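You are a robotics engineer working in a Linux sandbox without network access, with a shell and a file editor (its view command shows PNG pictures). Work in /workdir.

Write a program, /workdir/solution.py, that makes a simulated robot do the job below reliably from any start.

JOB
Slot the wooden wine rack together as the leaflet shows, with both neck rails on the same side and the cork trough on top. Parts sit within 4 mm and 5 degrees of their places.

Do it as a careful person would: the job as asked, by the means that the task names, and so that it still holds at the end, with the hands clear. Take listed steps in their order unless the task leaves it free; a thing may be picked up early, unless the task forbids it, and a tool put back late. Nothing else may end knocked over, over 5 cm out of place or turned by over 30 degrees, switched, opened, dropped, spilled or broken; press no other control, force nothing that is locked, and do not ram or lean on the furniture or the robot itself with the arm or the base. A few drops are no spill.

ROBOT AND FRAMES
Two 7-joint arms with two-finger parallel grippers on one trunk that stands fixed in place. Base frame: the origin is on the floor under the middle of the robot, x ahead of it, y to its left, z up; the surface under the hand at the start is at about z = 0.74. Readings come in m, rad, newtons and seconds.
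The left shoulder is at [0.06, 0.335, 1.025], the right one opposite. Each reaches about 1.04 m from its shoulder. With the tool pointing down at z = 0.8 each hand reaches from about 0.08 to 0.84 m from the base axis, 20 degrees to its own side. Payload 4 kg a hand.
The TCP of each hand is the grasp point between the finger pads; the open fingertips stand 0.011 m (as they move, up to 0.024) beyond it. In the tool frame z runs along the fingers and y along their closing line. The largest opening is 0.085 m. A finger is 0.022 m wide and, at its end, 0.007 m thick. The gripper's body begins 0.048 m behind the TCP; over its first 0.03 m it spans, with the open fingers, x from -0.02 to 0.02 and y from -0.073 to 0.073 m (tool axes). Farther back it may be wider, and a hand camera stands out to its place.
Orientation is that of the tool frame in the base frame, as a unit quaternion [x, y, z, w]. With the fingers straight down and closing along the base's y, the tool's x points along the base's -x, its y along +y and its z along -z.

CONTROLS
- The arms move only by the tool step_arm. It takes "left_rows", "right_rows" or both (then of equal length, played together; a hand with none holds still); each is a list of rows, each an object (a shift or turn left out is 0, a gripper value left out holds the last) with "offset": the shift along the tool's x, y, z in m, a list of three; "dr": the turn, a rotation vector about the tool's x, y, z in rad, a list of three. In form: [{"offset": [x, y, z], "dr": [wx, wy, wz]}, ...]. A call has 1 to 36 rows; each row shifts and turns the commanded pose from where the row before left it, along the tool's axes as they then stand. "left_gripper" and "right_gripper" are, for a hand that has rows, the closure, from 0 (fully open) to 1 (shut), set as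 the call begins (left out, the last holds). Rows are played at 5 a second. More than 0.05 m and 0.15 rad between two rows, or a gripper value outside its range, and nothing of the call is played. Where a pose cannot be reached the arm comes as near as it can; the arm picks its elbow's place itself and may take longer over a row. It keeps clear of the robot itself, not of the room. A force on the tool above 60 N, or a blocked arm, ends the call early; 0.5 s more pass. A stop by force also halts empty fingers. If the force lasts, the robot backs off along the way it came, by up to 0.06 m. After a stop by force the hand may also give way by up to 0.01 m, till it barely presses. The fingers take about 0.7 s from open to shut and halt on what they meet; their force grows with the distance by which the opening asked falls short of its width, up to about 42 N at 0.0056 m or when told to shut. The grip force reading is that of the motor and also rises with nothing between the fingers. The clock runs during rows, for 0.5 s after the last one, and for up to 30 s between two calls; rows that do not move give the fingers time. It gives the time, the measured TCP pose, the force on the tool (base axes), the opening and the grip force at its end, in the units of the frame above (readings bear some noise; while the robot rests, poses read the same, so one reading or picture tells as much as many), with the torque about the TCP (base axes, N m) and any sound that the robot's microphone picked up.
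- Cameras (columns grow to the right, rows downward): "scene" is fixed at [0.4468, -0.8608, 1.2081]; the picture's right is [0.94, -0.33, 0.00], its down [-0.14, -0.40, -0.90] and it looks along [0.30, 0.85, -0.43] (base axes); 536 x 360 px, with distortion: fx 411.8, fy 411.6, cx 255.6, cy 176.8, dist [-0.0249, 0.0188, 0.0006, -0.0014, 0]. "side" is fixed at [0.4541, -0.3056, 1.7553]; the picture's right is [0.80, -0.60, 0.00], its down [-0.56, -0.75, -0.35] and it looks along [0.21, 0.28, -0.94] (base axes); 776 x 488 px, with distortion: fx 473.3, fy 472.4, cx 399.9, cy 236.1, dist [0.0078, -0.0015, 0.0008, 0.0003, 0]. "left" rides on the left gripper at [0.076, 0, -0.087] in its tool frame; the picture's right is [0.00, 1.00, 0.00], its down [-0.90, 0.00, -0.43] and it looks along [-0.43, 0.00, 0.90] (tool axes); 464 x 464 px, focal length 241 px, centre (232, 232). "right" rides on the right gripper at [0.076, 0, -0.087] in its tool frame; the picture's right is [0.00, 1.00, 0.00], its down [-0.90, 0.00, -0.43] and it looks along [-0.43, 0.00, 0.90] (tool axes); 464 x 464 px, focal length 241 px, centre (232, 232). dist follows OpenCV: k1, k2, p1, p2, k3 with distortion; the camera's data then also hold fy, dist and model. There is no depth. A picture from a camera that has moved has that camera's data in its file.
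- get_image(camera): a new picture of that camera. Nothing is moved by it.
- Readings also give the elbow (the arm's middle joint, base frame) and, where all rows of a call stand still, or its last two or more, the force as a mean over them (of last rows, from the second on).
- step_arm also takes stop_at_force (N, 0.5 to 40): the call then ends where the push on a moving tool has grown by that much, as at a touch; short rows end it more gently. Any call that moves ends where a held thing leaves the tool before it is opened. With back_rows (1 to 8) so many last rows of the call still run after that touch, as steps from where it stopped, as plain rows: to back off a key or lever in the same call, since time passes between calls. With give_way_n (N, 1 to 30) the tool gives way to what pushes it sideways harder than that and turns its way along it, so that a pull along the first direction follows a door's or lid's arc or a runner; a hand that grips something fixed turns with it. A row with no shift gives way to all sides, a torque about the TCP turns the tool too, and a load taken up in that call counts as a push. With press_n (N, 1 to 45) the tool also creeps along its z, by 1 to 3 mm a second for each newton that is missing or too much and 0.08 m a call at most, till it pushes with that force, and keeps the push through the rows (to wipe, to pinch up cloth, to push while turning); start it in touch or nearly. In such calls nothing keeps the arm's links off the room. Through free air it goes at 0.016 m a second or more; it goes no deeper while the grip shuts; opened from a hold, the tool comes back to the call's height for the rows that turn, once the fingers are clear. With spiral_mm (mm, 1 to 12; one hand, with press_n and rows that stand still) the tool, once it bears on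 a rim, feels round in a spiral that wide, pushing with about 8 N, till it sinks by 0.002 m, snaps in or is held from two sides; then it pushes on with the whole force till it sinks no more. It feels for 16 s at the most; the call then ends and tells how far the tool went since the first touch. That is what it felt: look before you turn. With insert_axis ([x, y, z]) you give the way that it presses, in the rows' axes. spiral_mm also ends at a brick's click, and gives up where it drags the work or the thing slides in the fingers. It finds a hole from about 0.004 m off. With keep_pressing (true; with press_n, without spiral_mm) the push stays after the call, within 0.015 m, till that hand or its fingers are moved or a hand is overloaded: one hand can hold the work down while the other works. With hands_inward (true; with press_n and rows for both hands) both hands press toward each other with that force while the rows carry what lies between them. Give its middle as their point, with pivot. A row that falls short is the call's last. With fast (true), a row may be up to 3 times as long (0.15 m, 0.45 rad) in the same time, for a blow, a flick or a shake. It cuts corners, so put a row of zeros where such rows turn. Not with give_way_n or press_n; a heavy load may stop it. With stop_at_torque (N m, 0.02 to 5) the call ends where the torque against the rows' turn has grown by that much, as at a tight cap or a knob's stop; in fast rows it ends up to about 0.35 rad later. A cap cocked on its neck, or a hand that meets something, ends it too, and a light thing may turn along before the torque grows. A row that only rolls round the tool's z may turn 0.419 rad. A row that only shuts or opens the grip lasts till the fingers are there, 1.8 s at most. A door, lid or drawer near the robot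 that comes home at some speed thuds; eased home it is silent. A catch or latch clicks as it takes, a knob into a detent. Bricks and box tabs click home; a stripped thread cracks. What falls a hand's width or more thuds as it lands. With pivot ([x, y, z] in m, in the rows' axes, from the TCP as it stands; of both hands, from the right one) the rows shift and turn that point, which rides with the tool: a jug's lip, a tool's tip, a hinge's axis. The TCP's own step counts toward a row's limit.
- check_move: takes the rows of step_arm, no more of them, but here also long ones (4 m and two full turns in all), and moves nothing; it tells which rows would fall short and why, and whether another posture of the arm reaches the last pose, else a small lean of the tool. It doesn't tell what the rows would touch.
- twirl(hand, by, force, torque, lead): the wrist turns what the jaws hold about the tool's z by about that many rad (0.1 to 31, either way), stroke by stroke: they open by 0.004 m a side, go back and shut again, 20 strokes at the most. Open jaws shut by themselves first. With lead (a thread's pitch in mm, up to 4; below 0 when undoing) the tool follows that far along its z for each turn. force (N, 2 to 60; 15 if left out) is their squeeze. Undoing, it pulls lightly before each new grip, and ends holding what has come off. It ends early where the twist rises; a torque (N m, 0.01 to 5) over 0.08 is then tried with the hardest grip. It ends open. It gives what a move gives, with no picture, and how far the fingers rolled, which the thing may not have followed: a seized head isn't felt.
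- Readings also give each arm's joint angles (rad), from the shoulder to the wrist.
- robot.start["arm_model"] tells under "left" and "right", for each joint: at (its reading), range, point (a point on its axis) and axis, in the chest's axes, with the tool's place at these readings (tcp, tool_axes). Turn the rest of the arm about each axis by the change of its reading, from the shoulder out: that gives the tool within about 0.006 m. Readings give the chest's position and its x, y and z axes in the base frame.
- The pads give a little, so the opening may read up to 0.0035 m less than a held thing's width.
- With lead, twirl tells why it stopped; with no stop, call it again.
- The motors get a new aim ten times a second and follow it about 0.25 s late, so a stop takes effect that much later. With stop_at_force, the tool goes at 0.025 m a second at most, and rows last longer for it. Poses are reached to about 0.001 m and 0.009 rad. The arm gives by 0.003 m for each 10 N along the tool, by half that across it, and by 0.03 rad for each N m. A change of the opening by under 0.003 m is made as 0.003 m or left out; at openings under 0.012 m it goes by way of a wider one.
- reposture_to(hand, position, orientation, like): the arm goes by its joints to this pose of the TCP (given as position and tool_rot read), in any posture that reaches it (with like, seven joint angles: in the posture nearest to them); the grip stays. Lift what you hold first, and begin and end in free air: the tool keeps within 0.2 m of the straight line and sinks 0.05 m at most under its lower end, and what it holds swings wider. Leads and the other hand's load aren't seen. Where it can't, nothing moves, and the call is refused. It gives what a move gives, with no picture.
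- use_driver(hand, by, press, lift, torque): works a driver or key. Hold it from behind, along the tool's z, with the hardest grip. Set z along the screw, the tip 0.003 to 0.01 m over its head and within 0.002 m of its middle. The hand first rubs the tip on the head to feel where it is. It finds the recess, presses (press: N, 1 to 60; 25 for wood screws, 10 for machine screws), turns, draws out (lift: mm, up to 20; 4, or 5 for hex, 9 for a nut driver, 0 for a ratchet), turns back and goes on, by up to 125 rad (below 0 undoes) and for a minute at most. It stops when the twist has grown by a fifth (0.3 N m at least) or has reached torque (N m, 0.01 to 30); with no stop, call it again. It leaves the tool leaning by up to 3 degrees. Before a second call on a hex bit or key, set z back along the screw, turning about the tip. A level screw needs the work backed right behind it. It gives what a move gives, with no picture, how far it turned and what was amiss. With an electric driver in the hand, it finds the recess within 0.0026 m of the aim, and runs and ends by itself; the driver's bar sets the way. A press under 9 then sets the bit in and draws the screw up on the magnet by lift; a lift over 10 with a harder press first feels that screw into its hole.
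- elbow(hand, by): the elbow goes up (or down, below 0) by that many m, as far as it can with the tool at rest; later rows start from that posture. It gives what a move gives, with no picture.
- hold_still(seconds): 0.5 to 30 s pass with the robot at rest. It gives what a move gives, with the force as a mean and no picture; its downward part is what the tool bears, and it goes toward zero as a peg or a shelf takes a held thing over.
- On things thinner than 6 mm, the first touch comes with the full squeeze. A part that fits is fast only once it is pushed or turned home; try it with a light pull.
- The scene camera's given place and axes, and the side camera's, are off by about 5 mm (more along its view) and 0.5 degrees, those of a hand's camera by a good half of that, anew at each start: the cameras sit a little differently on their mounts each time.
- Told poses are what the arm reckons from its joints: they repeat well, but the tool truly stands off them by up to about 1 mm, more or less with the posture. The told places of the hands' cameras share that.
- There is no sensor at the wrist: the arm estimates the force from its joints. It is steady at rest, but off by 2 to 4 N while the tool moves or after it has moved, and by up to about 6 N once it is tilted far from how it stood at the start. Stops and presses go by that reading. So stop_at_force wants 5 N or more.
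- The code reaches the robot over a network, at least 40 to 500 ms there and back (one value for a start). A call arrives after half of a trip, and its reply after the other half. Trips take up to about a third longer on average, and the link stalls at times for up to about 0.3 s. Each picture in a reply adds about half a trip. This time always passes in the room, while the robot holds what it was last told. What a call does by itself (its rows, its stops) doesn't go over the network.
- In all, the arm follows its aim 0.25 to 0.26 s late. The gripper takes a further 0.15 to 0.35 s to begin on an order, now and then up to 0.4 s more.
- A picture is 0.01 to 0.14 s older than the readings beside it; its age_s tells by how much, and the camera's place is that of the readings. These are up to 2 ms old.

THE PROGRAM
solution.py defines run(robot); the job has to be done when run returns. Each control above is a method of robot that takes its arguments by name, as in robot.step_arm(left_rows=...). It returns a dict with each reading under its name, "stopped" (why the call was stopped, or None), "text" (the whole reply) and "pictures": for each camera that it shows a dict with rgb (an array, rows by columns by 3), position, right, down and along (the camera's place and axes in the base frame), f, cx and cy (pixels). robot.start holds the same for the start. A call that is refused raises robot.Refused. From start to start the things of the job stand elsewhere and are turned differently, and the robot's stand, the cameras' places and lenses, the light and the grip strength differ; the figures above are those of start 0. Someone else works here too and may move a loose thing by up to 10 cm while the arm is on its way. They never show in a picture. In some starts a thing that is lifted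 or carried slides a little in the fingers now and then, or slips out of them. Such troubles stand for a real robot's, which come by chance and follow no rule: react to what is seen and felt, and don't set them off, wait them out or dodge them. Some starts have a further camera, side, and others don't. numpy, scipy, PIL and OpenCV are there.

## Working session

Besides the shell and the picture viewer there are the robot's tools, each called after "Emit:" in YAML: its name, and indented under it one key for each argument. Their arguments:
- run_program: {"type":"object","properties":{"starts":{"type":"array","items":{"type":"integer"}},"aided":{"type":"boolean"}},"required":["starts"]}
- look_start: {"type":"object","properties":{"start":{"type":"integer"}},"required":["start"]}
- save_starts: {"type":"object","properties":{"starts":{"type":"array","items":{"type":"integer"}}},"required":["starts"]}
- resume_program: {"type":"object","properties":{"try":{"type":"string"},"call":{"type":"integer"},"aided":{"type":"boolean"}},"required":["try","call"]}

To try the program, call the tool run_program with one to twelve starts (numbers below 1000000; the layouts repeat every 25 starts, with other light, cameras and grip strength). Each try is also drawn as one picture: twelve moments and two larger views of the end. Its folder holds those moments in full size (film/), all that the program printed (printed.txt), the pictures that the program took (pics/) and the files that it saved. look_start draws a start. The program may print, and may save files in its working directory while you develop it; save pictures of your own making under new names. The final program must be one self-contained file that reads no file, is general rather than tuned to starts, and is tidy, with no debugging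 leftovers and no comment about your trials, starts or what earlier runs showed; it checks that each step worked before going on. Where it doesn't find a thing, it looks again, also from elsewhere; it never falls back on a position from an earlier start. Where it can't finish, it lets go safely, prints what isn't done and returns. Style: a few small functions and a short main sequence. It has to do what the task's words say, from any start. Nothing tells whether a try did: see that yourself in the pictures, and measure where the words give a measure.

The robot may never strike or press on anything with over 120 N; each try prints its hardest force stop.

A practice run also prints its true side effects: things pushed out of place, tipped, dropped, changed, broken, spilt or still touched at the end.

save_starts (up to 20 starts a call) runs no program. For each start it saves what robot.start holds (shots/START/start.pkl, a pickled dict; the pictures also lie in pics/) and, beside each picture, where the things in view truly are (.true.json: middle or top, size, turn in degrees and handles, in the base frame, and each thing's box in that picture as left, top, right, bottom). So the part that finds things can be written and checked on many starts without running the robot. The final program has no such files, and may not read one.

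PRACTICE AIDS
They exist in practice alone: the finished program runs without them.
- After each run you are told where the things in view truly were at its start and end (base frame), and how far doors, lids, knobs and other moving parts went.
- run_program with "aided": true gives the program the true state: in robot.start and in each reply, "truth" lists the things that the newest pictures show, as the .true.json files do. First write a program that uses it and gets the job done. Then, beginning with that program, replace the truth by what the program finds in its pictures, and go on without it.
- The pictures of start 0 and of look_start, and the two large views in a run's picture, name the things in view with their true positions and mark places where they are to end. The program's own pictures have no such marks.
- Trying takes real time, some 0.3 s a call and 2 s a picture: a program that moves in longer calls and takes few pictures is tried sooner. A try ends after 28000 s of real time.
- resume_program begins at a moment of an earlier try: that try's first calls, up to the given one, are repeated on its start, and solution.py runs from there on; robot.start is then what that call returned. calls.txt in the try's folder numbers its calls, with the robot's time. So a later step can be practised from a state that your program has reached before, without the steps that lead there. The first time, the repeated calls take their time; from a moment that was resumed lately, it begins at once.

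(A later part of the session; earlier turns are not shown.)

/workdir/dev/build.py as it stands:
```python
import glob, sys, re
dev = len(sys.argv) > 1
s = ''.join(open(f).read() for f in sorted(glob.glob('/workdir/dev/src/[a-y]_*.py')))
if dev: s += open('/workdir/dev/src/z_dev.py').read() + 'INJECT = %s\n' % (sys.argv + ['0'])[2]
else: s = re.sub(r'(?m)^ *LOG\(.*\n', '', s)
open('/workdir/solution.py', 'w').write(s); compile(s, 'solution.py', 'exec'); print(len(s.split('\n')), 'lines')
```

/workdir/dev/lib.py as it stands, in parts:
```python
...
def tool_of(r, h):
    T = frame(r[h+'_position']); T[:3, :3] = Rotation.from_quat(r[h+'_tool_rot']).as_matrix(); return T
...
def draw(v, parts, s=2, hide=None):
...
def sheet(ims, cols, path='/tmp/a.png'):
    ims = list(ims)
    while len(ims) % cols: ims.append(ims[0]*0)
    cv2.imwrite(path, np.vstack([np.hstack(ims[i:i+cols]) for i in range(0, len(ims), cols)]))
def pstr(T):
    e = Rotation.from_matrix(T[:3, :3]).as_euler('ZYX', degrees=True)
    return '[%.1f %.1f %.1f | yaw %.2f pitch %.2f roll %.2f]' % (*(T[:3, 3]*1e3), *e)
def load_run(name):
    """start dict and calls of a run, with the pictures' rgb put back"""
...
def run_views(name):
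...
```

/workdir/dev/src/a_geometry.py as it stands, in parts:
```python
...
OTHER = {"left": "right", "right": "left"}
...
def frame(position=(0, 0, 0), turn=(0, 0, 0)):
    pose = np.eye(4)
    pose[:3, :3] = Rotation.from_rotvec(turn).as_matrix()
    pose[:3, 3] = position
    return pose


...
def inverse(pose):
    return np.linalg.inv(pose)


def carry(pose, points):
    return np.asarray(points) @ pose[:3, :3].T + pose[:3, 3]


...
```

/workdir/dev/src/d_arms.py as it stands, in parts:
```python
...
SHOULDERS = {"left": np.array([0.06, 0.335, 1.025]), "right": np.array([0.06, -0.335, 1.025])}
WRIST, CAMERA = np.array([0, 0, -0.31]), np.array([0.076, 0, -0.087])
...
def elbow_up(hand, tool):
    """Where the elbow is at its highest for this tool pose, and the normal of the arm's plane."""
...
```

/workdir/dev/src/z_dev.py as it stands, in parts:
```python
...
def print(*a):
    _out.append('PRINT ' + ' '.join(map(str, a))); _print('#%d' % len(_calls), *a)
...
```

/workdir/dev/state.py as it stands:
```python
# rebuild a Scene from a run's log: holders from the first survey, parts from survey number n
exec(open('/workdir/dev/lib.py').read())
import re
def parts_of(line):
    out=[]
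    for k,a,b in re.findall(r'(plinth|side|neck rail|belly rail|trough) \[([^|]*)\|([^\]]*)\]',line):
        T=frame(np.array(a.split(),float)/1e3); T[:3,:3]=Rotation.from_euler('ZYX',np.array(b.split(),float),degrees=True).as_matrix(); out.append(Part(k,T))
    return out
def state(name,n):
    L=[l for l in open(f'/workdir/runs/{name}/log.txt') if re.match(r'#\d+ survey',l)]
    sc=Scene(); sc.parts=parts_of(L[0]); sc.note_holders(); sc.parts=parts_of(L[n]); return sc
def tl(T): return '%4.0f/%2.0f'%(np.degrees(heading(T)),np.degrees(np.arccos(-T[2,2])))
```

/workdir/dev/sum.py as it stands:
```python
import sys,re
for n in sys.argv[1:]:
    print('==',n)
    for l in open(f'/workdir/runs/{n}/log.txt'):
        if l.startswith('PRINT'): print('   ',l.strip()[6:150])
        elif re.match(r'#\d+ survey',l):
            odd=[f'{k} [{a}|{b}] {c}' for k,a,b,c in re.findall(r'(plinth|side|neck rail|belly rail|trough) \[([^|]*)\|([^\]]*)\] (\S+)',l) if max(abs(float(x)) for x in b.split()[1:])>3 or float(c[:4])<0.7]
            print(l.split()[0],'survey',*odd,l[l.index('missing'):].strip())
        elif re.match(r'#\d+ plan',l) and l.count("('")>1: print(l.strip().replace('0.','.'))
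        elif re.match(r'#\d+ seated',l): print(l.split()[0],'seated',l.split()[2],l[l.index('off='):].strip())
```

```bash
cd /workdir; python3 dev/build.py dev; (OMP_NUM_THREADS=1 nohup python3 dev/kin.py $(seq 0 24) > /tmp/kin.txt 2>&1 &); tail -3 solution.py
```

```text
1311 lines
Job.travel = _travel_and_drop
INJECT = 0
INJECT = 0
```

Emit:
run_program:
  starts: [52]

```text
start 52: the program ran to its end; ended at 2186 s after 855 calls; force stops 0; side effects: none; picture: runs/014_start52/film.png
truly, at the start (base frame, m): rack plinth middle [0.708, 0.009, 0.766], turned -93.0 degrees; neck rail middle [0.688, 0.186, 0.779], turned -3.0 degrees; belly rail middle [0.695, 0.305, 0.779], turned -3.0 degrees; rack side middle [0.668, -0.159, 0.805], turned -3.0 degrees; rack side middle [0.665, -0.207, 0.805], turned -3.0 degrees; neck rail middle [0.692, 0.246, 0.779], turned -3.0 degrees; belly rail middle [0.699, 0.365, 0.779], turned -3.0 degrees; rack side middle [0.663, -0.255, 0.805], turned -3.0 degrees; rack side middle [0.66, -0.303, 0.805], turned -3.0 degrees; cork trough middle [0.656, -0.359, 0.761], turned -3.0 degrees; blue work board middle [0.688, 0.01, 0.752], turned -93.0 degrees
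truly, at the end (base frame, m): rack plinth middle [0.674, 0.012, 0.766], turned -30.0 degrees; neck rail middle [0.717, 0.085, 0.789], turned -30.0 degrees; belly rail middle [0.632, -0.062, 0.789], turned -30.0 degrees; rack side middle [0.761, -0.038, 0.851], turned 60.0 degrees; rack side middle [0.588, 0.062, 0.851], turned 60.0 degrees; neck rail middle [0.718, 0.086, 0.913], turned -30.0 degrees; belly rail middle [0.632, -0.061, 0.913], turned -30.0 degrees; rack side middle [0.761, -0.037, 0.975], turned 60.0 degrees; rack side middle [0.588, 0.063, 0.975], turned 60.0 degrees; cork trough middle [0.659, -0.367, 0.761], turned -3.0 degrees; door lever middle [0.339, 0.622, 1.021], turned to -0.0 degrees (shut 0.0, open 40.0)
truly, parts that move: door lever turns from 0 (shut) to 40 (open) degrees: -0 at the start, -0 to -0 on the way, -0 at the end
#41 Setback: the plinth isn't where it was
#334 Setback: it found no way there; nothing moved
#397 Setback: it found no way there; nothing moved
#462 Setback: it found no way there; nothing moved
#527 Setback: it found no way there; nothing moved
#592 Setback: it found no way there; nothing moved
#657 Setback: it found no way there; nothing moved
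#719 Setback: it found no way there; nothing moved
#783 Setback: it found no way there; nothing moved
#845 Setback: it found no way there; nothing moved
#855 Not in place: trough
#855 real 2272 cpu 463
```

```bash
cd /workdir; python3 dev/sum.py 014_start52; cat /tmp/kin.txt; sed -n 1,70p runs/014_start52/log.txt | cut -c1-260
```

```text
== 014_start52
#38 survey missing=[]
    Setback: the plinth isn't where it was
#74 survey missing=[]
#113 seated neck off=[-0.0, -0.0, 0.2, 7.2, 0.8, 0.8]
#135 seated belly off=[0.1, -0.2, 0.3, 7.7, -0.2, -3.4]
#168 seated side off=[-0.1, -0.5, 0.8, -4.0, -3.3, -0.3]
#194 seated side off=[-0.6, -0.2, 0.6, -3.3, -3.0, -4.7]
#220 seated neck off=[0.3, -0.3, 0.9, 7.3, 2.0, -0.7]
#243 seated belly off=[-0.2, -0.3, 0.8, 8.1, 1.8, 2.4]
#272 seated side off=[-0.3, -0.4, 0.7, -3.8, -5.2, -1.6]
#298 seated side off=[-0.8, -0.4, 1.0, -1.8, -4.2, -4.2]
#322 survey missing=[]
    Setback: it found no way there; nothing moved
#365 survey missing=[]
#385 survey missing=[]
    Setback: it found no way there; nothing moved
#429 survey missing=[]
#450 survey missing=[]
    Setback: it found no way there; nothing moved
#495 survey missing=[]
#515 survey missing=[]
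    Setback: it found no way there; nothing moved
#559 survey missing=[]
#580 survey missing=[]
    Setback: it found no way there; nothing moved
#625 survey missing=[]
#645 survey missing=[]
    Setback: it found no way there; nothing moved
#688 survey missing=[]
#707 survey missing=[]
    Setback: it found no way there; nothing moved
#750 survey missing=[]
#771 survey missing=[]
    Setback: it found no way there; nothing moved
#812 survey missing=[]
#833 survey missing=[]
    Setback: it found no way there; nothing moved
    Not in place: trough
0 The rack is together.
   calls 212 {'near': 0.018, 'stretch': 0.021, 'j': [0.738, 1.048, 0.0, 2.138, 2.076, 1.572, 2.28], 'ey': 0.362, 'rep': 101} 36s
1 The rack is together.
   calls 221 {'near': -0.042, 'stretch': 0.016, 'j': [1.201, 1.119, 0.0, 2.079, 2.829, 1.708, 2.64], 'ey': 0.361, 'rep': 105} 35s
2 The rack is together.
   calls 219 {'near': -0.043, 'stretch': 0.008, 'j': [1.244, 1.009, 0.0, 2.135, 1.904, 1.727, 2.278], 'ey': 0.368, 'rep': 105} 40s
3 The rack is together.
   calls 216 {'near': 0.018, 'stretch': 0.018, 'j': [0.757, 1.042, 0.0, 2.149, 2.031, 1.562, 2.268], 'ey': 0.361, 'rep': 102} 38s
4 The rack is together.
   calls 220 {'near': 0.018, 'stretch': 0.012, 'j': [1.204, 1.188, 0.0, 2.095, 1.94, 1.614, 2.396], 'ey': 0.329, 'rep': 101} 35s
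5 The rack is together.
   calls 208 {'near': 0.017, 'stretch': 0.021, 'j': [1.13, 1.132, 0.0, 2.144, 2.112, 1.68, 2.115], 'ey': 0.333, 'rep': 96} 35s
6 The rack is together.
   calls 215 {'near': -0.042, 'stretch': 0.014, 'j': [1.205, 1.114, 0.0, 2.088, 2.638, 1.705, 2.598], 'ey': 0.365, 'rep': 99} 37s
7 The rack is together.
   calls 213 {'near': 0.012, 'stretch': 0.014, 'j': [1.222, 1.123, 0.0, 2.103, 1.222, 1.613, 2.43], 'ey': 0.326, 'rep': 97} 34s
8 The rack is together.
   calls 217 {'near': -0.043, 'stretch': 0.008, 'j': [1.224, 1.264, 0.0, 2.115, 1.561, 1.708, 2.264], 'ey': 0.37, 'rep': 102} 38s
9 The rack is together.
   calls 218 {'near': 0.011, 'stretch': 0.001, 'j': [1.184, 1.089, 0.0, 2.184, 1.828, 1.749, 2.472], 'ey': 0.326, 'rep': 99} 36s
10 The rack is together.
   calls 214 {'near': 0.014, 'stretch': 0.004, 'j': [1.223, 1.142, 0.0, 2.086, 1.209, 1.887, 2.42], 'ey': 0.326, 'rep': 98} 35s
11 The rack is together.
   calls 212 {'near': 0.019, 'stretch': 0.013, 'j': [0.84, 1.219, 0.0, 2.167, 2.11, 1.798, 2.129], 'ey': 0.334, 'rep': 101} 36s
12 The rack is together.
   calls 216 {'near': -0.042, 'stretch': 0.016, 'j': [1.285, 1.137, 0.0, 2.13, 2.136, 1.633, 2.268], 'ey': 0.359, 'rep': 103} 36s
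13 The rack is together.
   calls 217 {'near': 0.018, 'stretch': 0.024, 'j': [0.713, 1.154, 0.0, 2.09, 1.273, 1.537, 2.288], 'ey': 0.346, 'rep': 100} 35s
14 The rack is together.
   calls 213 {'near': -0.004, 'stretch': 0.018, 'j': [0.807, 1.184, 0.0, 2.078, 1.675, 1.591, 2.244], 'ey': 0.352, 'rep': 97} 38s
15 The rack is together.
   calls 219 {'near': 0.018, 'stretch': 0.019, 'j': [0.835, 1.143, 0.0, 2.218, 2.732, 1.705, 2.405], 'ey': 0.352, 'rep': 107} 36s
16 The rack is together.
   calls 215 {'near': 0.018, 'stretch': 0.02, 'j': [0.765, 1.135, 0.0, 2.161, 2.867, 1.657, 2.891], 'ey': 0.36, 'rep': 102} 36s
17 The rack is together.
   calls 215 {'near': 0.018, 'stretch': 0.004, 'j': [0.835, 1.113, 0.0, 2.079, 2.87, 1.695, 2.799], 'ey': 0.369, 'rep': 99} 35s
18 The rack is together.
   calls 209 {'near': 0.019, 'stretch': 0.0, 'j': [1.136, 1.14, 0.0, 2.144, 2.119, 1.675, 2.231], 'ey': 0.331, 'rep': 96} 35s
19 The rack is together.
   calls 216 {'near': 0.019, 'stretch': 0.029, 'j': [0.884, 1.105, 0.0, 2.16, 2.4, 1.673, 2.201], 'ey': 0.337, 'rep': 103} 34s
20 The rack is together.
   calls 216 {'near': 0.019, 'stretch': 0.018, 'j': [0.881, 1.044, 0.0, 2.192, 1.942, 1.699, 2.425], 'ey': 0.35, 'rep': 104} 35s
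21 The rack is together.
   calls 215 {'near': 0.018, 'stretch': 0.01, 'j': [1.199, 1.163, 0.0, 1.992, 1.17, 1.619, 2.338], 'ey': 0.326, 'rep': 95} 33s
22 The rack is together.
   calls 211 {'near': 0.005, 'stretch': 0.006, 'j': [0.818, 1.194, 0.0, 2.093, 1.291, 1.858, 2.299], 'ey': 0.332, 'rep': 97} 34s
23 The rack is together.
   calls 211 {'near': 0.011, 'stretch': 0.007, 'j': [0.841, 1.041, 0.0, 2.113, 1.225, 1.667, 2.268], 'ey': 0.376, 'rep': 97} 36s
24 The rack is together.
   calls 211 {'near': 0.019, 'stretch': 0.011, 'j': [0.784, 1.083, 0.0, 2.109, 2.408, 1.635, 2.228], 'ey': 0.353, 'rep': 96} 36s
#0 route up=0.0 down=0.0 nearest=0.282
  1 t3 repo l n0 [516.0 251.4 1072.9|-134.9 2.9 -176.2] F[-0.4, -1.6, 0.0] o85.2 g0 e[0.19, 0.32, 1.43] j[0.0, 1.3, 2.2]
  2 t6 repo l n0 [540.4 265.5 1106.6|-90.2 -0.6 -169.8] F[-0.3, -0.6, -0.4] o85.2 g0 e[0.18, 0.32, 1.43] j[0.0, 1.3, 1.4]
  3 t9 repo l n0 [562.1 281.6 1142.3|-46.0 -10.8 -169.5] F[-2.2, -0.2, 0.1] o85.2 g0 e[0.17, 0.32, 1.43] j[0.0, 1.3, 0.7]
  4 t12 repo l n0 [579.8 300.3 1180.3|-0.1 -20.0 179.8] F[-3.2, -0.3, -0.4] o85.2 g0 e[0.16, 0.33, 1.43] j[0.0, 1.3, -0.1]
#4 route up=0.0 down=0.0 nearest=0.24
  5 t16 repo r n0 [541.3 -243.9 1041.1|135.1 2.1 175.2] F[-0.2, -0.3, 0.2] o85.2 g0 e[0.21, -0.31, 1.42] j[-0.0, 1.3, 2.2]
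  6 t18 repo r n0 [565.7 -299.4 1085.6|89.9 -2.7 170.3] F[-1.8, -0.2, -1.1] o85.2 g0 e[0.2, -0.33, 1.42] j[-0.0, 1.3, 1.5]
  7 t21 repo r n0 [578.9 -359.1 1132.0|45.6 -12.0 170.8] F[0.3, -0.1, -0.3] o85.2 g0 e[0.18, -0.34, 1.43] j[-0.1, 1.3, 0.9]
  8 t24 repo r n0 [580.3 -420.1 1180.6|0.0 -19.9 179.9] F[0.3, -0.8, -0.3] o85.2 g0 e[0.17, -0.36, 1.43] j[-0.1, 1.4, 0.2]
#8 route up=0.0 down=0.0 nearest=0.322
  9 t26 repo l n0 [603.7 142.8 1085.8|-5.9 -25.1 -180.0] F[-1.8, 0.9, 0.6] o85.2 g0 e[0.19, 0.28, 1.42] j[0.2, 1.0, -0.4]
#10 route up=0.0 down=0.0 nearest=0.199
  11 t30 repo l n0 [699.7 92.5 963.2|-27.2 -38.0 179.8] F[-2.6, 1.3, 0.5] o85.2 g0 e[0.28, 0.27, 1.38] j[-0.3, 0.4, 0.4]
#12 route up=0.0 down=0.0 nearest=0.184
  13 t34 repo l n0 [672.7 142.8 952.6|-0.6 -23.3 172.9] F[-1.1, 0.3, -0.6] o85.2 g0 e[0.28, 0.27, 1.38] j[-0.0, 0.7, -0.2]
  14 t36 repo l n0 [651.7 233.1 969.8|29.2 -18.1 179.9] F[-1.8, -1.5, -1.4] o85.2 g0 e[0.29, 0.27, 1.37] j[0.2, 1.0, -0.9]
#15 route up=0.0 down=0.0 nearest=0.204
  16 t39 repo l n0 [630.7 219.8 972.6|6.6 -21.9 175.9] F[-2.1, -0.4, -1.1] o85.2 g0 e[0.24, 0.3, 1.4] j[0.1, 0.7, -0.4]
  17 t42 repo l n0 [610.3 226.3 987.3|-13.9 -32.2 -179.9] F[-2.2, -1.0, 0.7] o85.2 g0 e[0.19, 0.32, 1.42] j[-0.1, 0.4, 0.1]
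#18 route up=0.0 down=0.0 nearest=0.223
  19 t45 repo l n0 [615.3 255.9 1077.9|-7.9 -25.8 178.9] F[-2.3, 0.0, 1.3] o85.2 g0 e[0.18, 0.32, 1.43] j[-0.1, 0.9, 0.1]
  20 t47 repo l n0 [580.0 299.9 1180.3|0.1 -20.0 -179.8] F[-0.9, -0.1, -0.1] o85.2 g0 e[0.16, 0.33, 1.43] j[0.0, 1.3, -0.1]
#21 route up=0.0 down=0.0 nearest=0.33
  22 t50 repo r n0 [610.6 -298.5 1093.8|-0.7 -25.0 179.9] F[-1.1, -0.3, -0.2] o85.2 g0 e[0.17, -0.33, 1.43] j[0.0, 1.0, -0.1]
#23 route up=0.0 down=0.0 nearest=0.221
  24 t52 repo r n0 [630.1 -336.5 1036.8|-22.9 -22.7 179.9] F[0.2, 1.2, 0.0] o85.2 g0 e[0.22, -0.32, 1.41] j[0.2, 0.9, -0.6]
  25 t55 repo r n0 [645.9 -371.6 985.8|-43.5 -24.9 -179.8] F[-0.9, 0.3, 0.0] o85.2 g0 e[0.26, -0.31, 1.39] j[0.4, 0.9, -1.1]
#26 route up=0.0 down=0.0 nearest=0.169
  27 t58 repo r n0 [618.3 -347.2 949.6|-16.5 -11.3 178.9] F[0.8, -0.5, 0.4] o85.2 g0 e[0.28, -0.33, 1.39] j[0.1, 1.0, -0.3]
  28 t62 repo r n0 [612.0 -311.3 939.6|9.7 -9.7 -170.8] F[-1.1, -0.4, -0.4] o85.2 g0 e[0.29, -0.36, 1.38] j[-0.2, 1.0, 0.4]
  29 t65 repo r n0 [627.2 -278.6 955.1|34.9 -24.2 -164.6] F[-1.7, -0.6, -1.1] o85.2 g0 e[0.3, -0.38, 1.37] j[-0.6, 1.1, 1.1]
  30 t68 repo r n0 [663.0 -263.3 995.2|65.6 -44.9 179.9] F[-1.3, -1.2, 0.2] o85.2 g0 e[0.3, -0.4, 1.36] j[-0.9, 1.1, 1.8]
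#31 route up=0.0 down=0.0 nearest=0.182
  32 t71 repo r n0 [630.7 -257.4 953.9|41.4 -27.0 -173.3] F[-0.3, 0.6, 0.9] o85.2 g0 e[0.28, -0.36, 1.38] j[-0.6, 0.9, 1.2]
  33 t74 repo r n0 [622.2 -252.5 953.8|23.6 -23.1 -179.8] F[-0.2, -0.9, -0.2] o85.2 g0 e[0.24, -0.33, 1.4] j[-0.2, 0.7, 0.5]
  34 t77 repo r n0 [625.1 -215.6 985.2|8.8 -33.2 179.9] F[-0.4, -0.2, -0.2] o85.2 g0 e[0.2, -0.3, 1.42] j[0.1, 0.4, -0.1]
#35 route up=0.0 down=0.0 nearest=0.221
  36 t80 repo r n0 [632.3 -332.0 1076.2|2.9 -26.1 178.2] F[-0.1, 0.8, -0.2] o85.2 g0 e[0.19, -0.33, 1.42] j[0.0, 0.9, 0.0]
  37 t82 repo r n0 [580.0 -419.9 1180.2|0.0 -19.9 179.9] F[-0.7, 0.1, -1.4] o85.2 g0 e[0.17, -0.36, 1.43] j[-0.1, 1.4, 0.2]
#38 survey plinth [709.3 8.8 764.9|-3.3 0.0 0.0] 0.93(5547) trough [657.8 -360.6 759.3|-3.3 0.0 0.0] 0.85(1982) neck rail [689.1 185.5 778.3|-3.2 0.0 -0.1] 0.86(1888) belly rail [696.0 305.6 778.2|-3.2 0.0 0.1] 0.88(1860) side [660.8 -303.4 803.6|-3.3 -0.0 0.0
#38 route up=0.0 down=0.0 nearest=0.036
  39 t116 repo l n0 [692.9 109.9 851.1|-3.2 -20.1 179.9] F[-1.0, 0.3, -1.1] o85.2 g0 e[0.35, 0.22, 1.31] j[0.2, 0.7, -0.4]
  40 t118 step l n1 [693.0 110.1 851.5|-3.2 -20.1 179.9] F[-1.0, 0.3, -0.8] o24.5 g0 e[0.35, 0.22, 1.31] j[0.2, 0.7, -0.4]
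#41 confirm plinth [708.7 8.4 765.4|-3.6 -0.0 0.0] 0.03(338)
#41 confirm plinth [712.3 11.7 760.5|-3.2 -0.5 0.7] 0.05(391)
PRINT Setback: the plinth isn't where it was
#41 route up=0.0 down=0.0 nearest=0.053
  42 t121 repo l n0 [580.3 300.4 1179.9|0.1 -20.0 -179.8] F[-0.5, -1.0, -0.2] o24.5 g0 e[0.16, 0.33, 1.43] j[0.0, 1.3, -0.1]
#42 route up=0.0 down=0.0 nearest=0.194
  43 t124 repo l n0 [604.7 141.4 1096.1|-5.9 -25.1 -179.7] F[-1.0, -0.5, 0.1] o24.5 g0 e[0.19, 0.28, 1.42] j[0.2, 1.0, -0.4]
  44 t125 step l n1 [604.7 141.9 1096.6|-5.9 -25.1 -179.9] F[-0.9, -0.4, 0.2] o85.2 g0 e[0.19, 0.28, 1.42] j[0.2, 1.0, -0.4]
#45 route up=0.0 down=0.0 nearest=0.147
  46 t128 repo l n0 [638.6 83.7 1021.9|-22.6 -29.5 174.8] F[-2.5, -1.1, 1.2] o85.2 g0 e[0.24, 0.28, 1.4] j[-0.2, 0.7, 0.2]
  47 t131 repo l n0 [683.8 85.0 959.8|-33.8 -38.0 -179.9] F[-3.1, -1.5, 1.4] o85.2 g0 e[0.28, 0.27, 1.38] j[-0.5, 0.4, 0.7]
#48 route up=0.0 down=0.0 nearest=0.11
  49 t134 repo l n0 [666.9 101.9 944.1|-14.1 -27.0 170.9] F[-0.5, -0.9, 1.4] o85.2 g0 e[0.29, 0.27, 1.37] j[-0.2, 0.6, 0.2]
  50 t137 repo l n0 [658.3 148.4 938.4|6.2 -17.7 172.9] F[-2.8, -1.5, 1.1] o85.2 g0 e[0.29, 0.26, 1.37] j[0.0, 0.8, -0.4]
  51 t139 repo l n0 [660.0 215.7 950.3|29.9 -18.1 179.7] F[0.1, 0.8, -0.5] o85.2 g0 e[0.3, 0.26, 1.36] j[0.3, 1.0, -0.9]
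#52 route up=0.0 down=0.0 nearest=0.128
  53 t143 repo l n0 [600.9 237.2 969.3|-6.2 -31.9 180.0] F[-1.4, 0.9, -1.4] o85.2 g0 e[0.19, 0.31, 1.42] j[0.2, 0.4, -0.2]
#54 route up=0.0 down=0.0 nearest=0.146
  55 t146 repo l n0 [615.3 273.6 1067.6|-2.5 -26.5 -178.7] F[-3.0, 1.2, 0.8] o85.2 g0 e[0.18, 0.32, 1.43] j[0.1, 0.8, -0.1]
  56 t148 repo l n0 [579.8 300.0 1180.5|-0.0 -20.1 -179.9] F[-1.3, 0.4, -1.4] o85.2 g0 e[0.16, 0.33, 1.43] j[0.0, 1.3, -0.1]
#57 route up=0.0 down=0.0 nearest=0.212
  58 t151 repo r n0 [597.9 -311.1 1085.2|-0.2 -25.0 -179.8] F[0.2, -0.8, -0.8] o85.2 g0 e[0.16, -0.33, 1.43] j[0.0, 0.9, -0.1]
#59 route up=0.0 down=0.0 nearest=0.123
  60 t154 repo r n0 [622.8 -343.7 1037.6|-22.1 -22.7 -179.9] F[-0.6, 1.1, 0.7] o85.2 g0 e[0.21, -0.32, 1.42] j[0.2, 0.9, -0.5]
  61 t157 repo r n0 [647.2 -373.2 994.0|-43.2 -24.9 179.9] F[0.1, -1.3, 0.1] o85.2 g0 e[0.26, -0.31, 1.39] j[0.4, 0.9, -1.0]
#62 route up=0.0 down=0.0 nearest=0.064
```

```bash
cd /workdir; grep -n "REFUSED" runs/014_start52/log.txt | head; grep -c "leant" runs/014_start52/log.txt; n=$(grep -n "REFUSED" runs/014_start52/log.txt | head -1 | cut -d: -f1); sed -n "$((n-22)),$((n+12))p" runs/014_start52/log.txt | cut -c1-260
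```

```text
373:REFUSED reposture_to it found no way there; nothing moved
444:REFUSED reposture_to it found no way there; nothing moved
517:REFUSED reposture_to it found no way there; nothing moved
590:REFUSED reposture_to it found no way there; nothing moved
663:REFUSED reposture_to it found no way there; nothing moved
736:REFUSED reposture_to it found no way there; nothing moved
806:REFUSED reposture_to it found no way there; nothing moved
878:REFUSED reposture_to it found no way there; nothing moved
948:REFUSED reposture_to it found no way there; nothing moved
0
  316 t669 repo r n0 [626.0 -455.0 890.0|43.2 -19.6 -171.4] F[-1.1, -0.3, -0.1] o85.2 g0 e[0.32, -0.46, 1.33] j[-0.4, 1.1, 1.4]
  317 t672 repo r n0 [640.3 -538.4 878.7|84.3 -39.2 -179.7] F[-0.2, -1.1, 0.7] o85.2 g0 e[0.37, -0.56, 1.19] j[-0.6, 1.7, 2.1]
#318 route up=0.0 down=0.0 nearest=0.114
  319 t676 repo r n0 [643.6 -498.5 981.0|54.4 -22.9 -170.1] F[0.3, -0.6, 0.1] o85.2 g0 e[0.34, -0.48, 1.3] j[-0.4, 1.6, 1.5]
  320 t679 repo r n0 [622.8 -456.3 1083.1|27.9 -14.5 -175.4] F[-0.6, -0.6, 0.1] o85.2 g0 e[0.27, -0.41, 1.38] j[-0.2, 1.5, 0.9]
  321 t682 repo r n0 [579.6 -419.9 1179.6|-0.1 -20.0 179.9] F[0.0, -0.9, 0.4] o85.2 g0 e[0.17, -0.36, 1.43] j[-0.1, 1.4, 0.2]
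#322 survey neck rail [717.9 85.7 786.9|-30.1 -0.0 0.2] 0.94(265) belly rail [632.7 -61.6 787.7|-30.3 -0.1 0.2] 0.92(604) side [589.0 62.3 974.0|59.7 0.0 -0.2] 0.83(276) belly rail [632.5 -61.0 912.3|-30.0 0.0 0.2] 0.91(282) neck rail [718.3 85.8 911.6|-30.1 0
#322 plan moves=[('right', [-0.003, 0.0, 0.015, 2.996, -0.0, 0.945])]
#322 route up=0.0 down=0.0 nearest=0.049
  323 t704 repo r n0 [655.8 -387.7 980.5|-1.7 -27.3 -179.4] F[1.4, 0.0, 0.5] o85.2 g0 e[0.24, -0.36, 1.4] j[-0.1, 0.6, 0.2]
  324 t707 repo r n0 [614.3 -357.2 831.5|-3.0 -34.8 179.8] F[0.3, -0.9, 1.4] o85.2 g0 e[0.3, -0.35, 1.37] j[-0.1, -0.2, 0.1]
  325 t708 step r n1 [614.5 -357.3 831.7|-3.0 -34.8 179.8] F[0.4, -0.9, 1.4] o62.4 g0 e[0.3, -0.35, 1.37] j[-0.1, -0.2, 0.1]
#326 confirm trough [658.4 -360.4 760.4|-3.3 0.1 -0.2] 0.86(470)
  327 t710 step r n3 [629.7 -359.2 811.9|-3.2 -34.8 179.8] F[0.0, -0.5, 1.1] o62.4 g0 e[0.32, -0.35, 1.35] j[-0.1, -0.2, 0.1]
  328 t713 step r n10 [655.0 -360.7 775.2|-3.0 -34.8 179.8] F[0.1, -0.4, 0.6] o62.4 g0 e[0.36, -0.35, 1.32] j[-0.1, -0.2, 0.1]
  329 t715 step r n1 [654.9 -360.6 775.4|-3.0 -34.8 179.8] F[-0.4, -0.4, 0.8] o49.9 g25 e[0.36, -0.35, 1.32] j[-0.1, -0.2, 0.1]
#329 route up=0.0 down=0.0 nearest=0.172
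  330 t718 repo l n0 [493.9 122.9 1244.9|-4.2 -25.4 -173.8] F[-2.0, 0.9, -0.1] o85.2 g0 e[0.12, 0.29, 1.44] j[0.3, 1.5, -0.6]
  331 t720 repo l n0 [361.7 13.9 1327.1|0.0 -38.1 179.9] F[-1.9, 0.1, 0.8] o85.2 g0 e[0.08, 0.29, 1.44] j[0.6, 1.7, -1.1]
#331 route up=0.315 down=0.012 nearest=0.027
  332 t726 step r n12 [654.7 -360.5 1090.0|-3.2 -34.8 179.8] F[0.5, 0.2, 0.5] o49.9 g25 e[0.18, -0.33, 1.43] j[-0.1, 0.7, 0.0]
  333 t729 repo r n0 [712.2 -175.5 1086.6|-10.5 -28.2 178.5] F[-1.0, -0.2, 0.6] o49.9 g24 e[0.28, -0.25, 1.38] j[0.3, 1.1, -0.6]
REFUSED reposture_to it found no way there; nothing moved
PRINT Setback: it found no way there; nothing moved
#334 route up=0.0 down=0.075 nearest=0.023
  335 t732 repo r n0 [717.5 -272.7 968.1|-4.9 -30.6 178.7] F[0.5, -0.5, -0.3] o49.9 g25 e[0.29, -0.3, 1.38] j[0.3, 0.6, -0.4]
  336 t735 repo r n0 [655.0 -360.6 880.6|-3.2 -34.6 179.6] F[-0.8, 0.4, 0.5] o49.9 g25 e[0.28, -0.35, 1.38] j[0.3, 0.1, -0.3]
  337 t737 step r n4 [655.0 -360.9 805.4|-3.0 -34.8 179.8] F[-0.5, -0.6, -0.2] o49.9 g25 e[0.34, -0.34, 1.34] j[0.3, -0.1, -0.3]
  338 t740 step r n11 [655.0 -360.6 775.2|-3.0 -35.0 179.8] F[-1.1, 0.8, 0.8] o49.9 g25 e[0.36, -0.33, 1.32] j[0.2, -0.2, -0.3]stopped in row 11 (right hand): the force on the tool changed by as much as was asked; the commanded pose now lies on the row's line,
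  339 t741 step r n1 [655.1 -360.7 775.2|-3.0 -35.0 179.8] F[-0.5, 0.5, 0.6] o61.7 g0 e[0.36, -0.33, 1.32] j[0.2, -0.2, -0.3]
  340 t743 step r n5 [614.6 -358.5 832.3|-3.0 -35.0 179.8] F[1.0, 0.0, 0.1] o61.7 g0 e[0.3, -0.33, 1.37] j[0.2, -0.2, -0.3]
#340 route up=0.0 down=0.0 nearest=0.172
  341 t746 repo l n0 [494.5 124.3 1243.6|-4.5 -25.2 -173.7] F[-1.5, 0.7, -1.5] o85.2 g0 e[0.12, 0.29, 1.44] j[0.3, 1.5, -0.6]
  342 t748 repo l n0 [580.1 300.5 1180.2|0.0 -20.0 180.0] F[-1.8, 0.1, -1.5] o85.2 g0 e[0.16, 0.32, 1.43] j[0.0, 1.3, -0.1]
#342 route up=0.0 down=0.0 nearest=0.047
```

```bash
cd /workdir; cat > /tmp/e10.py <<'E'
exec(open('/workdir/dev/state.py').read())
r=run_views('014_start52'); V=r[0] if isinstance(r,tuple) else r
sc=state('014_start52',0)
ks=[k for k in V if 39<k<80]; print(ks)
sheet([draw(V[k],[sc.plinth],1,sc.parts) for k in (41,ks[-1])],2)
start,calls=load_run('014_start52')
for k in (41,ks[-1]):
    p=calls[k-1][2]['pictures']['left']; print({a:b for a,b in p.items() if a!='rgb'})
    print(pstr(inverse(tool_of(V[k].reading,'left'))@V[k].told))
E
python3 /tmp/e10.py; sed -n '/^#74 survey/,/^#113/p' runs/014_start52/log.txt | cut -c1-250
```

```text
[41, 45, 48, 52, 54, 57, 59, 62, 67, 71, 74, 78]
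{'position': array([0.735, 0.108, 0.959]), 'right': array([-0.056, -0.998,  0.002]), 'down': array([-0.994,  0.056,  0.095]), 'along': array([-0.095,  0.003, -0.996]), 'f': 241.0, 'cx': 232.0, 'cy': 232.0, 'age_s': 0.016, 'file': '/workdir/runs/014_start52/pics/056_left.png'}
[76.1 0.3 -87.0 | yaw 89.93 pitch -0.01 roll -25.49]
#74 survey trough [658.0 -360.6 759.7|-3.3 0.0 0.1] 0.88(1977) neck rail [689.1 185.5 778.2|-3.2 0.0 -0.1] 0.91(1605) belly rail [695.9 305.5 778.2|-3.2 0.0 0.1] 0.91(1713) side [660.8 -303.5 804.1|-3.3 -0.0 0.0] 0.92(1246) belly rail [699.4 365.7 77
#74 route up=0.0 down=0.0 nearest=0.022
  75 t216 repo r n0 [677.2 -266.1 1018.3|-6.0 -20.6 176.7] F[0.4, -1.5, 0.4] o85.2 g0 e[0.27, -0.29, 1.39] j[0.2, 1.0, -0.4]
  76 t219 repo r n0 [655.2 -37.1 848.5|-3.6 -25.0 179.7] F[-0.3, -0.6, 1.7] o85.2 g0 e[0.32, -0.17, 1.32] j[0.5, 0.6, -1.0]
  77 t221 step r n1 [655.4 -37.3 849.0|-3.7 -25.1 179.8] F[-0.2, -0.5, 1.7] o24.0 g0 e[0.32, -0.17, 1.32] j[0.5, 0.6, -1.0]
#78 confirm plinth [691.0 60.8 765.7|-3.7 -0.2 0.5] 0.96(318)
  79 t223 step r n3 [665.3 -38.4 826.2|-4.0 -25.2 -179.5] F[-0.7, 0.3, 0.1] o24.0 g0 e[0.33, -0.17, 1.3] j[0.5, 0.6, -1.0]
  80 t225 step r n10 [684.4 -38.8 785.3|-4.0 -25.2 -179.5] F[-0.9, 0.9, 1.0] o24.0 g0 e[0.35, -0.16, 1.27] j[0.5, 0.5, -1.0]
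  81 t227 step r n1 [684.1 -38.9 786.4|-3.8 -25.2 -179.5] F[-1.0, 0.7, 0.3] o12.0 g25 e[0.35, -0.16, 1.27] j[0.5, 0.5, -1.0]
  82 t235 step r n36 [746.5 -57.2 789.4|46.0 -25.1 179.9] F[-1.6, -0.8, -2.1] o12.0 g25 e[0.44, -0.33, 1.21] j[0.6, 0.7, 0.2]
  83 t238 step r n9 [761.8 -37.8 790.0|60.1 -25.1 179.9] F[-0.9, -0.8, -3.9] o12.0 g25 e[0.46, -0.34, 1.16] j[0.6, 0.9, 0.5]
  84 t239 step r n3 [761.8 -37.8 786.6|60.0 -25.1 -179.8] F[0.0, -0.7, -1.4] o12.0 g25 e[0.46, -0.33, 1.16] j[0.6, 0.9, 0.5]
  85 t240 step r n1 [761.6 -37.6 786.8|60.1 -25.2 -179.9] F[0.1, 0.5, 1.2] o23.5 g0 e[0.46, -0.33, 1.16] j[0.6, 0.9, 0.5]
  86 t242 step r n5 [746.7 -63.8 849.1|60.1 -25.1 -179.8] F[-0.8, -0.5, -0.7] o23.5 g0 e[0.44, -0.36, 1.21] j[0.6, 0.9, 0.5]
  87 t244 step r n3 [746.5 -63.4 899.6|60.1 -25.2 -179.9] F[-0.3, -0.5, -0.6] o23.5 g0 e[0.43, -0.36, 1.23] j[0.5, 1.0, 0.5]
#88 confirm plinth [675.8 12.1 764.8|60.0 -0.0 0.0] 0.95(618)
#88 plan moves=[('left', [0.004, 0.0, 0.013, 3.115, -0.0, 0.41])]
#88 route up=0.0 down=0.0 nearest=0.037
  89 t248 repo l n0 [675.0 186.2 857.9|-3.0 -14.9 179.9] F[-1.4, 0.7, 2.2] o85.2 g0 e[0.34, 0.26, 1.33] j[0.1, 0.7, -0.2]
  90 t250 step l n1 [675.0 186.4 858.4|-3.0 -15.0 179.8] F[-1.5, 0.8, 2.3] o24.0 g0 e[0.34, 0.26, 1.33] j[0.1, 0.7, -0.2]
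#91 confirm neck rail [689.1 185.3 778.0|-3.3 0.3 0.1] 0.83(190)
  92 t252 step l n3 [682.0 185.7 834.3|-3.5 -14.8 179.9] F[-1.2, 0.1, 0.5] o24.0 g0 e[0.36, 0.26, 1.32] j[0.1, 0.7, -0.2]
  93 t255 step l n11 [693.4 185.7 790.4|-3.6 -15.0 179.8] F[-0.7, -2.1, 2.7] o24.0 g0 e[0.38, 0.26, 1.29] j[0.1, 0.6, -0.2]
  94 t257 step l n1 [693.1 184.8 790.6|-3.6 -15.0 -179.6] F[-1.7, 1.0, 1.0] o12.0 g25 e[0.38, 0.25, 1.29] j[0.1, 0.6, -0.2]
#94 route up=0.0 down=0.0 nearest=0.039
  95 t262 repo r n0 [692.9 -66.8 890.0|66.8 -34.9 -175.8] F[-0.4, -0.8, 0.8] o23.5 g0 e[0.38, -0.29, 1.3] j[-0.7, 0.9, 1.4]
  96 t264 repo r n0 [654.0 -91.8 889.3|70.1 -44.0 180.0] F[-0.2, -1.0, 0.2] o23.5 g0 e[0.35, -0.32, 1.33] j[-1.1, 0.8, 1.9]
  97 t266 step r n1 [654.0 -91.4 889.3|70.2 -44.0 179.9] F[-0.1, -0.9, 0.3] o85.2 g0 e[0.35, -0.32, 1.33] j[-1.1, 0.8, 1.9]
#97 route up=0.06 down=0.004 nearest=0.025
  98 t268 step l n3 [693.5 185.2 850.9|-3.6 -14.9 -179.8] F[-1.6, -0.3, -1.2] o12.0 g24 e[0.36, 0.26, 1.32] j[0.1, 0.8, -0.2]
  99 t270 repo l n0 [721.9 83.8 850.2|-30.3 -15.2 -179.6] F[-0.8, 0.4, -0.1] o12.0 g25 e[0.38, 0.22, 1.28] j[-0.1, 0.9, 0.2]
  100 t271 step l n2 [721.7 83.8 846.6|-30.2 -15.1 -179.6] F[-1.5, -0.3, 0.9] o12.0 g25 e[0.38, 0.22, 1.27] j[-0.1, 0.9, 0.2]
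#102 measure neck rail [718.6 85.8 834.5|-30.1 -0.0 0.7] 0.87(110)/0.95(327) plinth [675.2 11.6 765.0|60.0 0.0 0.0] 0.73(421)/0.92(798) held=[0.3, -0.0, 0.5, 9.1, -3.4, -3.3]
#102 stroke stroke=0 off=[0.3, 1.0, 46.6, 11.7, -1.1, -1.0] rack=[np.float64(17.1)]
  103 t273 step l n2 [721.8 83.8 846.8|-30.2 -15.1 -179.6] F[-1.2, -0.3, 1.0] o12.0 g25 e[0.38, 0.22, 1.27] j[-0.1, 0.9, 0.2]
  104 t275 step l n5 [720.8 82.8 828.0|-30.0 -15.3 179.6] F[-1.0, -0.9, -1.0] o12.0 g25 e[0.39, 0.22, 1.27] j[-0.1, 0.8, 0.2]
#106 measure neck rail [717.5 84.8 815.6|-30.1 -0.2 -0.1] 0.94(108)/0.95(326) plinth [675.1 11.6 764.9|59.9 0.0 0.1] 0.77(372)/0.86(803) held=[-0.2, 0.0, -0.3, 1.2, 0.8, -1.1]
#106 stroke stroke=1 off=[0.0, -0.4, 27.8, -0.5, -4.2, -1.5] rack=[np.float64(16.7)]
  107 t281 step l n16 [721.0 82.8 800.3|-30.0 -15.3 179.7] F[-1.9, 0.8, 3.5] o12.0 g25 e[0.4, 0.22, 1.25] j[-0.1, 0.8, 0.2]
#109 measure neck rail [717.8 84.7 787.9|-30.0 0.1 0.1] 0.93(110)/0.96(298) plinth [675.2 11.2 764.8|59.9 0.0 0.1] 0.69(263)/0.81(798) held=[0.2, 0.0, 0.0, 0.2, 5.3, 2.0]
#109 stroke stroke=2 off=[0.0, 0.0, 0.2, 1.7, 1.5, 1.1] rack=[np.float64(15.2)]
  110 t283 step l n1 [721.2 82.8 799.3|-30.1 -15.3 179.6] F[-1.2, 0.0, 0.5] o24.5 g0 e[0.4, 0.22, 1.25] j[-0.1, 0.8, 0.2]
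  111 t285 step l n5 [705.8 92.3 867.4|-30.1 -15.1 179.7] F[-2.5, -0.1, 1.1] o24.5 g0 e[0.37, 0.23, 1.3] j[-0.1, 0.9, 0.2]
#113 seated neck rail [717.5 84.8 788.2|-30.1 0.1 0.4] 0.96(200)/0.94(349) plinth [674.9 11.3 765.1|59.9 0.0 0.1] 0.86(578)/0.93(689) off=[-0.0, -0.0, 0.2, 7.2, 0.8, 0.8]Traceback (most recent call last):
  File "/tmp/e10.py", line 8, in <module>
    p=calls[k-1][2]['pictures']['left']; print({a:b for a,b in p.items() if a!='rgb'})
      ~~~~~~~~~~~~~~~~~~~~~~~~~^^^^^^^^
KeyError: 'left'
```

View /tmp/a.png

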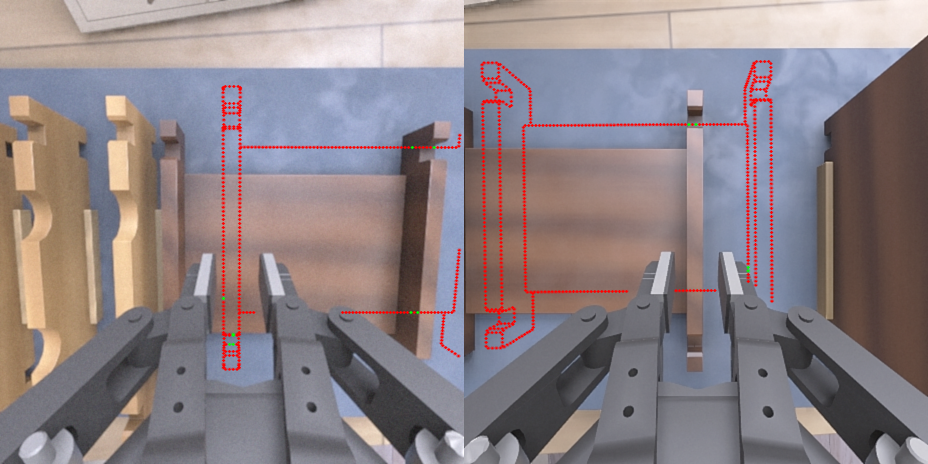

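```bash
cd /workdir
cat > /tmp/e11.py <<'E'
exec(open('/workdir/dev/state.py').read())
start,calls=pickle.load(open('/workdir/runs/014_start52/calls.pkl','rb'))
def line(hand,tool):
    J=[SHOULDERS[hand],elbow_up(hand,tool)[0],carry(tool,WRIST),carry(tool,WRIST*0.1)]
    return [np.linspace(a,b,12) for a,b in zip(J,J[1:])]+[carry(tool,CAMERA*(0.6,1,1))[None]]
last=start; out=[]
for i,(n,kw,r) in enumerate(calls):
    if n=='reposture_to':
        h=kw['hand']; T=frame(kw['position'],Rotation.from_quat(kw['orientation']).as_rotvec()); O=tool_of(last,OTHER[h])
        A,B=line(h,T),line(OTHER[h],O)
        D=np.array([[cKDTree(a).query(b)[0].min() for b in B] for a in A])
        dj=np.abs(np.array(r[h+'_joint angles'])-kw['like']).max() if 'refused' not in r else 0
        out.append((D.min(),i+1,h,'refused' in r,np.unravel_index(D.argmin(),D.shape),dj))
        if i+1==334: print(D, kw)
    if 'left_position' in r: last=r
for o in sorted(out)[:30]: print('%.3f'%o[0],o[1:4],[int(x) for x in o[4]])
print('largest joint deviations from like', np.sort([o[5] for o in out])[-20:])
E
python3 /tmp/e11.py; V=1 python3 dev/kin.py 1 | grep -n -B6 -A6 "nearest': np.float64(-" | cut -c1-120 | head -50
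```

```text
[[0.467 0.331 0.145 0.188]
 [0.448 0.328 0.07  0.124]
 [0.484 0.42  0.198 0.212]
 [0.661 0.623 0.359 0.396]] {'hand': 'right', 'position': [0.6723859335375443, 0.014690893870736701, 1.0900895988737302], 'like': [0.7639351685343253, 0.8860133188087955, -0.0, 0.5161042792321562, 0.5848171296443032, 1.5541030834636376, -1.240791849444884], 'orientation': [0.9213011527339547, -0.24644535733402423, 0.28993595213979545, 0.08003758789707129]}
0.069 (657, 'right', True) [1, 2]
0.069 (783, 'right', True) [1, 2]
0.069 (592, 'right', True) [1, 2]
0.070 (462, 'right', True) [1, 2]
0.070 (397, 'right', True) [1, 2]
0.070 (334, 'right', True) [1, 2]
0.070 (719, 'right', True) [1, 2]
0.071 (527, 'right', True) [1, 2]
0.071 (845, 'right', True) [1, 2]
0.195 (299, 'left', False) [3, 3]
0.199 (197, 'left', False) [2, 3]
0.204 (195, 'left', False) [3, 3]
0.204 (247, 'right', False) [3, 2]
0.207 (300, 'left', False) [3, 3]
0.209 (99, 'left', False) [3, 2]
0.211 (258, 'right', False) [2, 2]
0.211 (229, 'left', False) [2, 2]
0.211 (207, 'left', False) [2, 2]
0.215 (284, 'right', False) [3, 3]
0.215 (154, 'right', False) [3, 3]
0.218 (196, 'left', False) [3, 3]
0.222 (180, 'right', False) [2, 3]
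0.226 (333, 'right', False) [1, 2]
0.227 (461, 'right', False) [1, 2]
0.228 (396, 'right', False) [1, 2]
0.228 (656, 'right', False) [1, 2]
0.228 (526, 'right', False) [1, 2]
0.228 (244, 'right', False) [3, 2]
0.228 (591, 'right', False) [1, 2]
0.229 (718, 'right', False) [1, 2]
largest joint deviations from like [0.069 0.07  0.073 0.077 0.078 0.084 0.096 0.096 0.098 0.101 0.106 0.106 0.106 0.11  0.111 0.119 0.135 0.136 0.137 0.165]
139-   rep left [0.51 0.12 1.25] [ 0.6  0.2  0.   1.1  0.3  1.5 -0.6]
140-   rep left [ 0.38 -0.    1.33] [ 1.2  0.2  0.   0.9  0.6  1.7 -1. ]
141-route {'up': np.float64(0.225), 'down': np.float64(0.0), 'nearest': np.float64(0.023)}
142-   rep right [ 0.91 -0.27  1.23] [ 0.1  0.6  0.   1.2  2.1  0.1 -2.2]
143-   rep right [ 0.89 -0.2   1.24] [ 0.4  0.8  0.   0.9  1.3  0.8 -1.7]
144-   rep right [ 0.69 -0.    1.08] [ 0.7  0.9 -0.   0.5  0.6  1.5 -1.2]
145:route {'up': np.float64(0.0), 'down': np.float64(0.06), 'nearest': np.float64(-0.042)}
146-route {'up': np.float64(0.0), 'down': np.float64(0.0), 'nearest': np.float64(0.04)}
147-   rep right [ 0.67 -0.24  1.14] [ 0.3  0.6  0.   0.8  0.3  1.5 -0.5]
148-   rep right [ 0.58 -0.42  1.18] [-0.2  0.3 -0.   1.2 -0.1  1.4  0.2]
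149-route {'up': np.float64(0.0), 'down': np.float64(0.0), 'nearest': np.float64(0.176)}
150-   rep left [0.51 0.12 1.25] [ 0.6  0.2  0.   1.1  0.3  1.5 -0.6]
151-   rep left [0.58 0.3  1.18] [ 0.1  0.2  0.   1.2  0.   1.3 -0.1]
```

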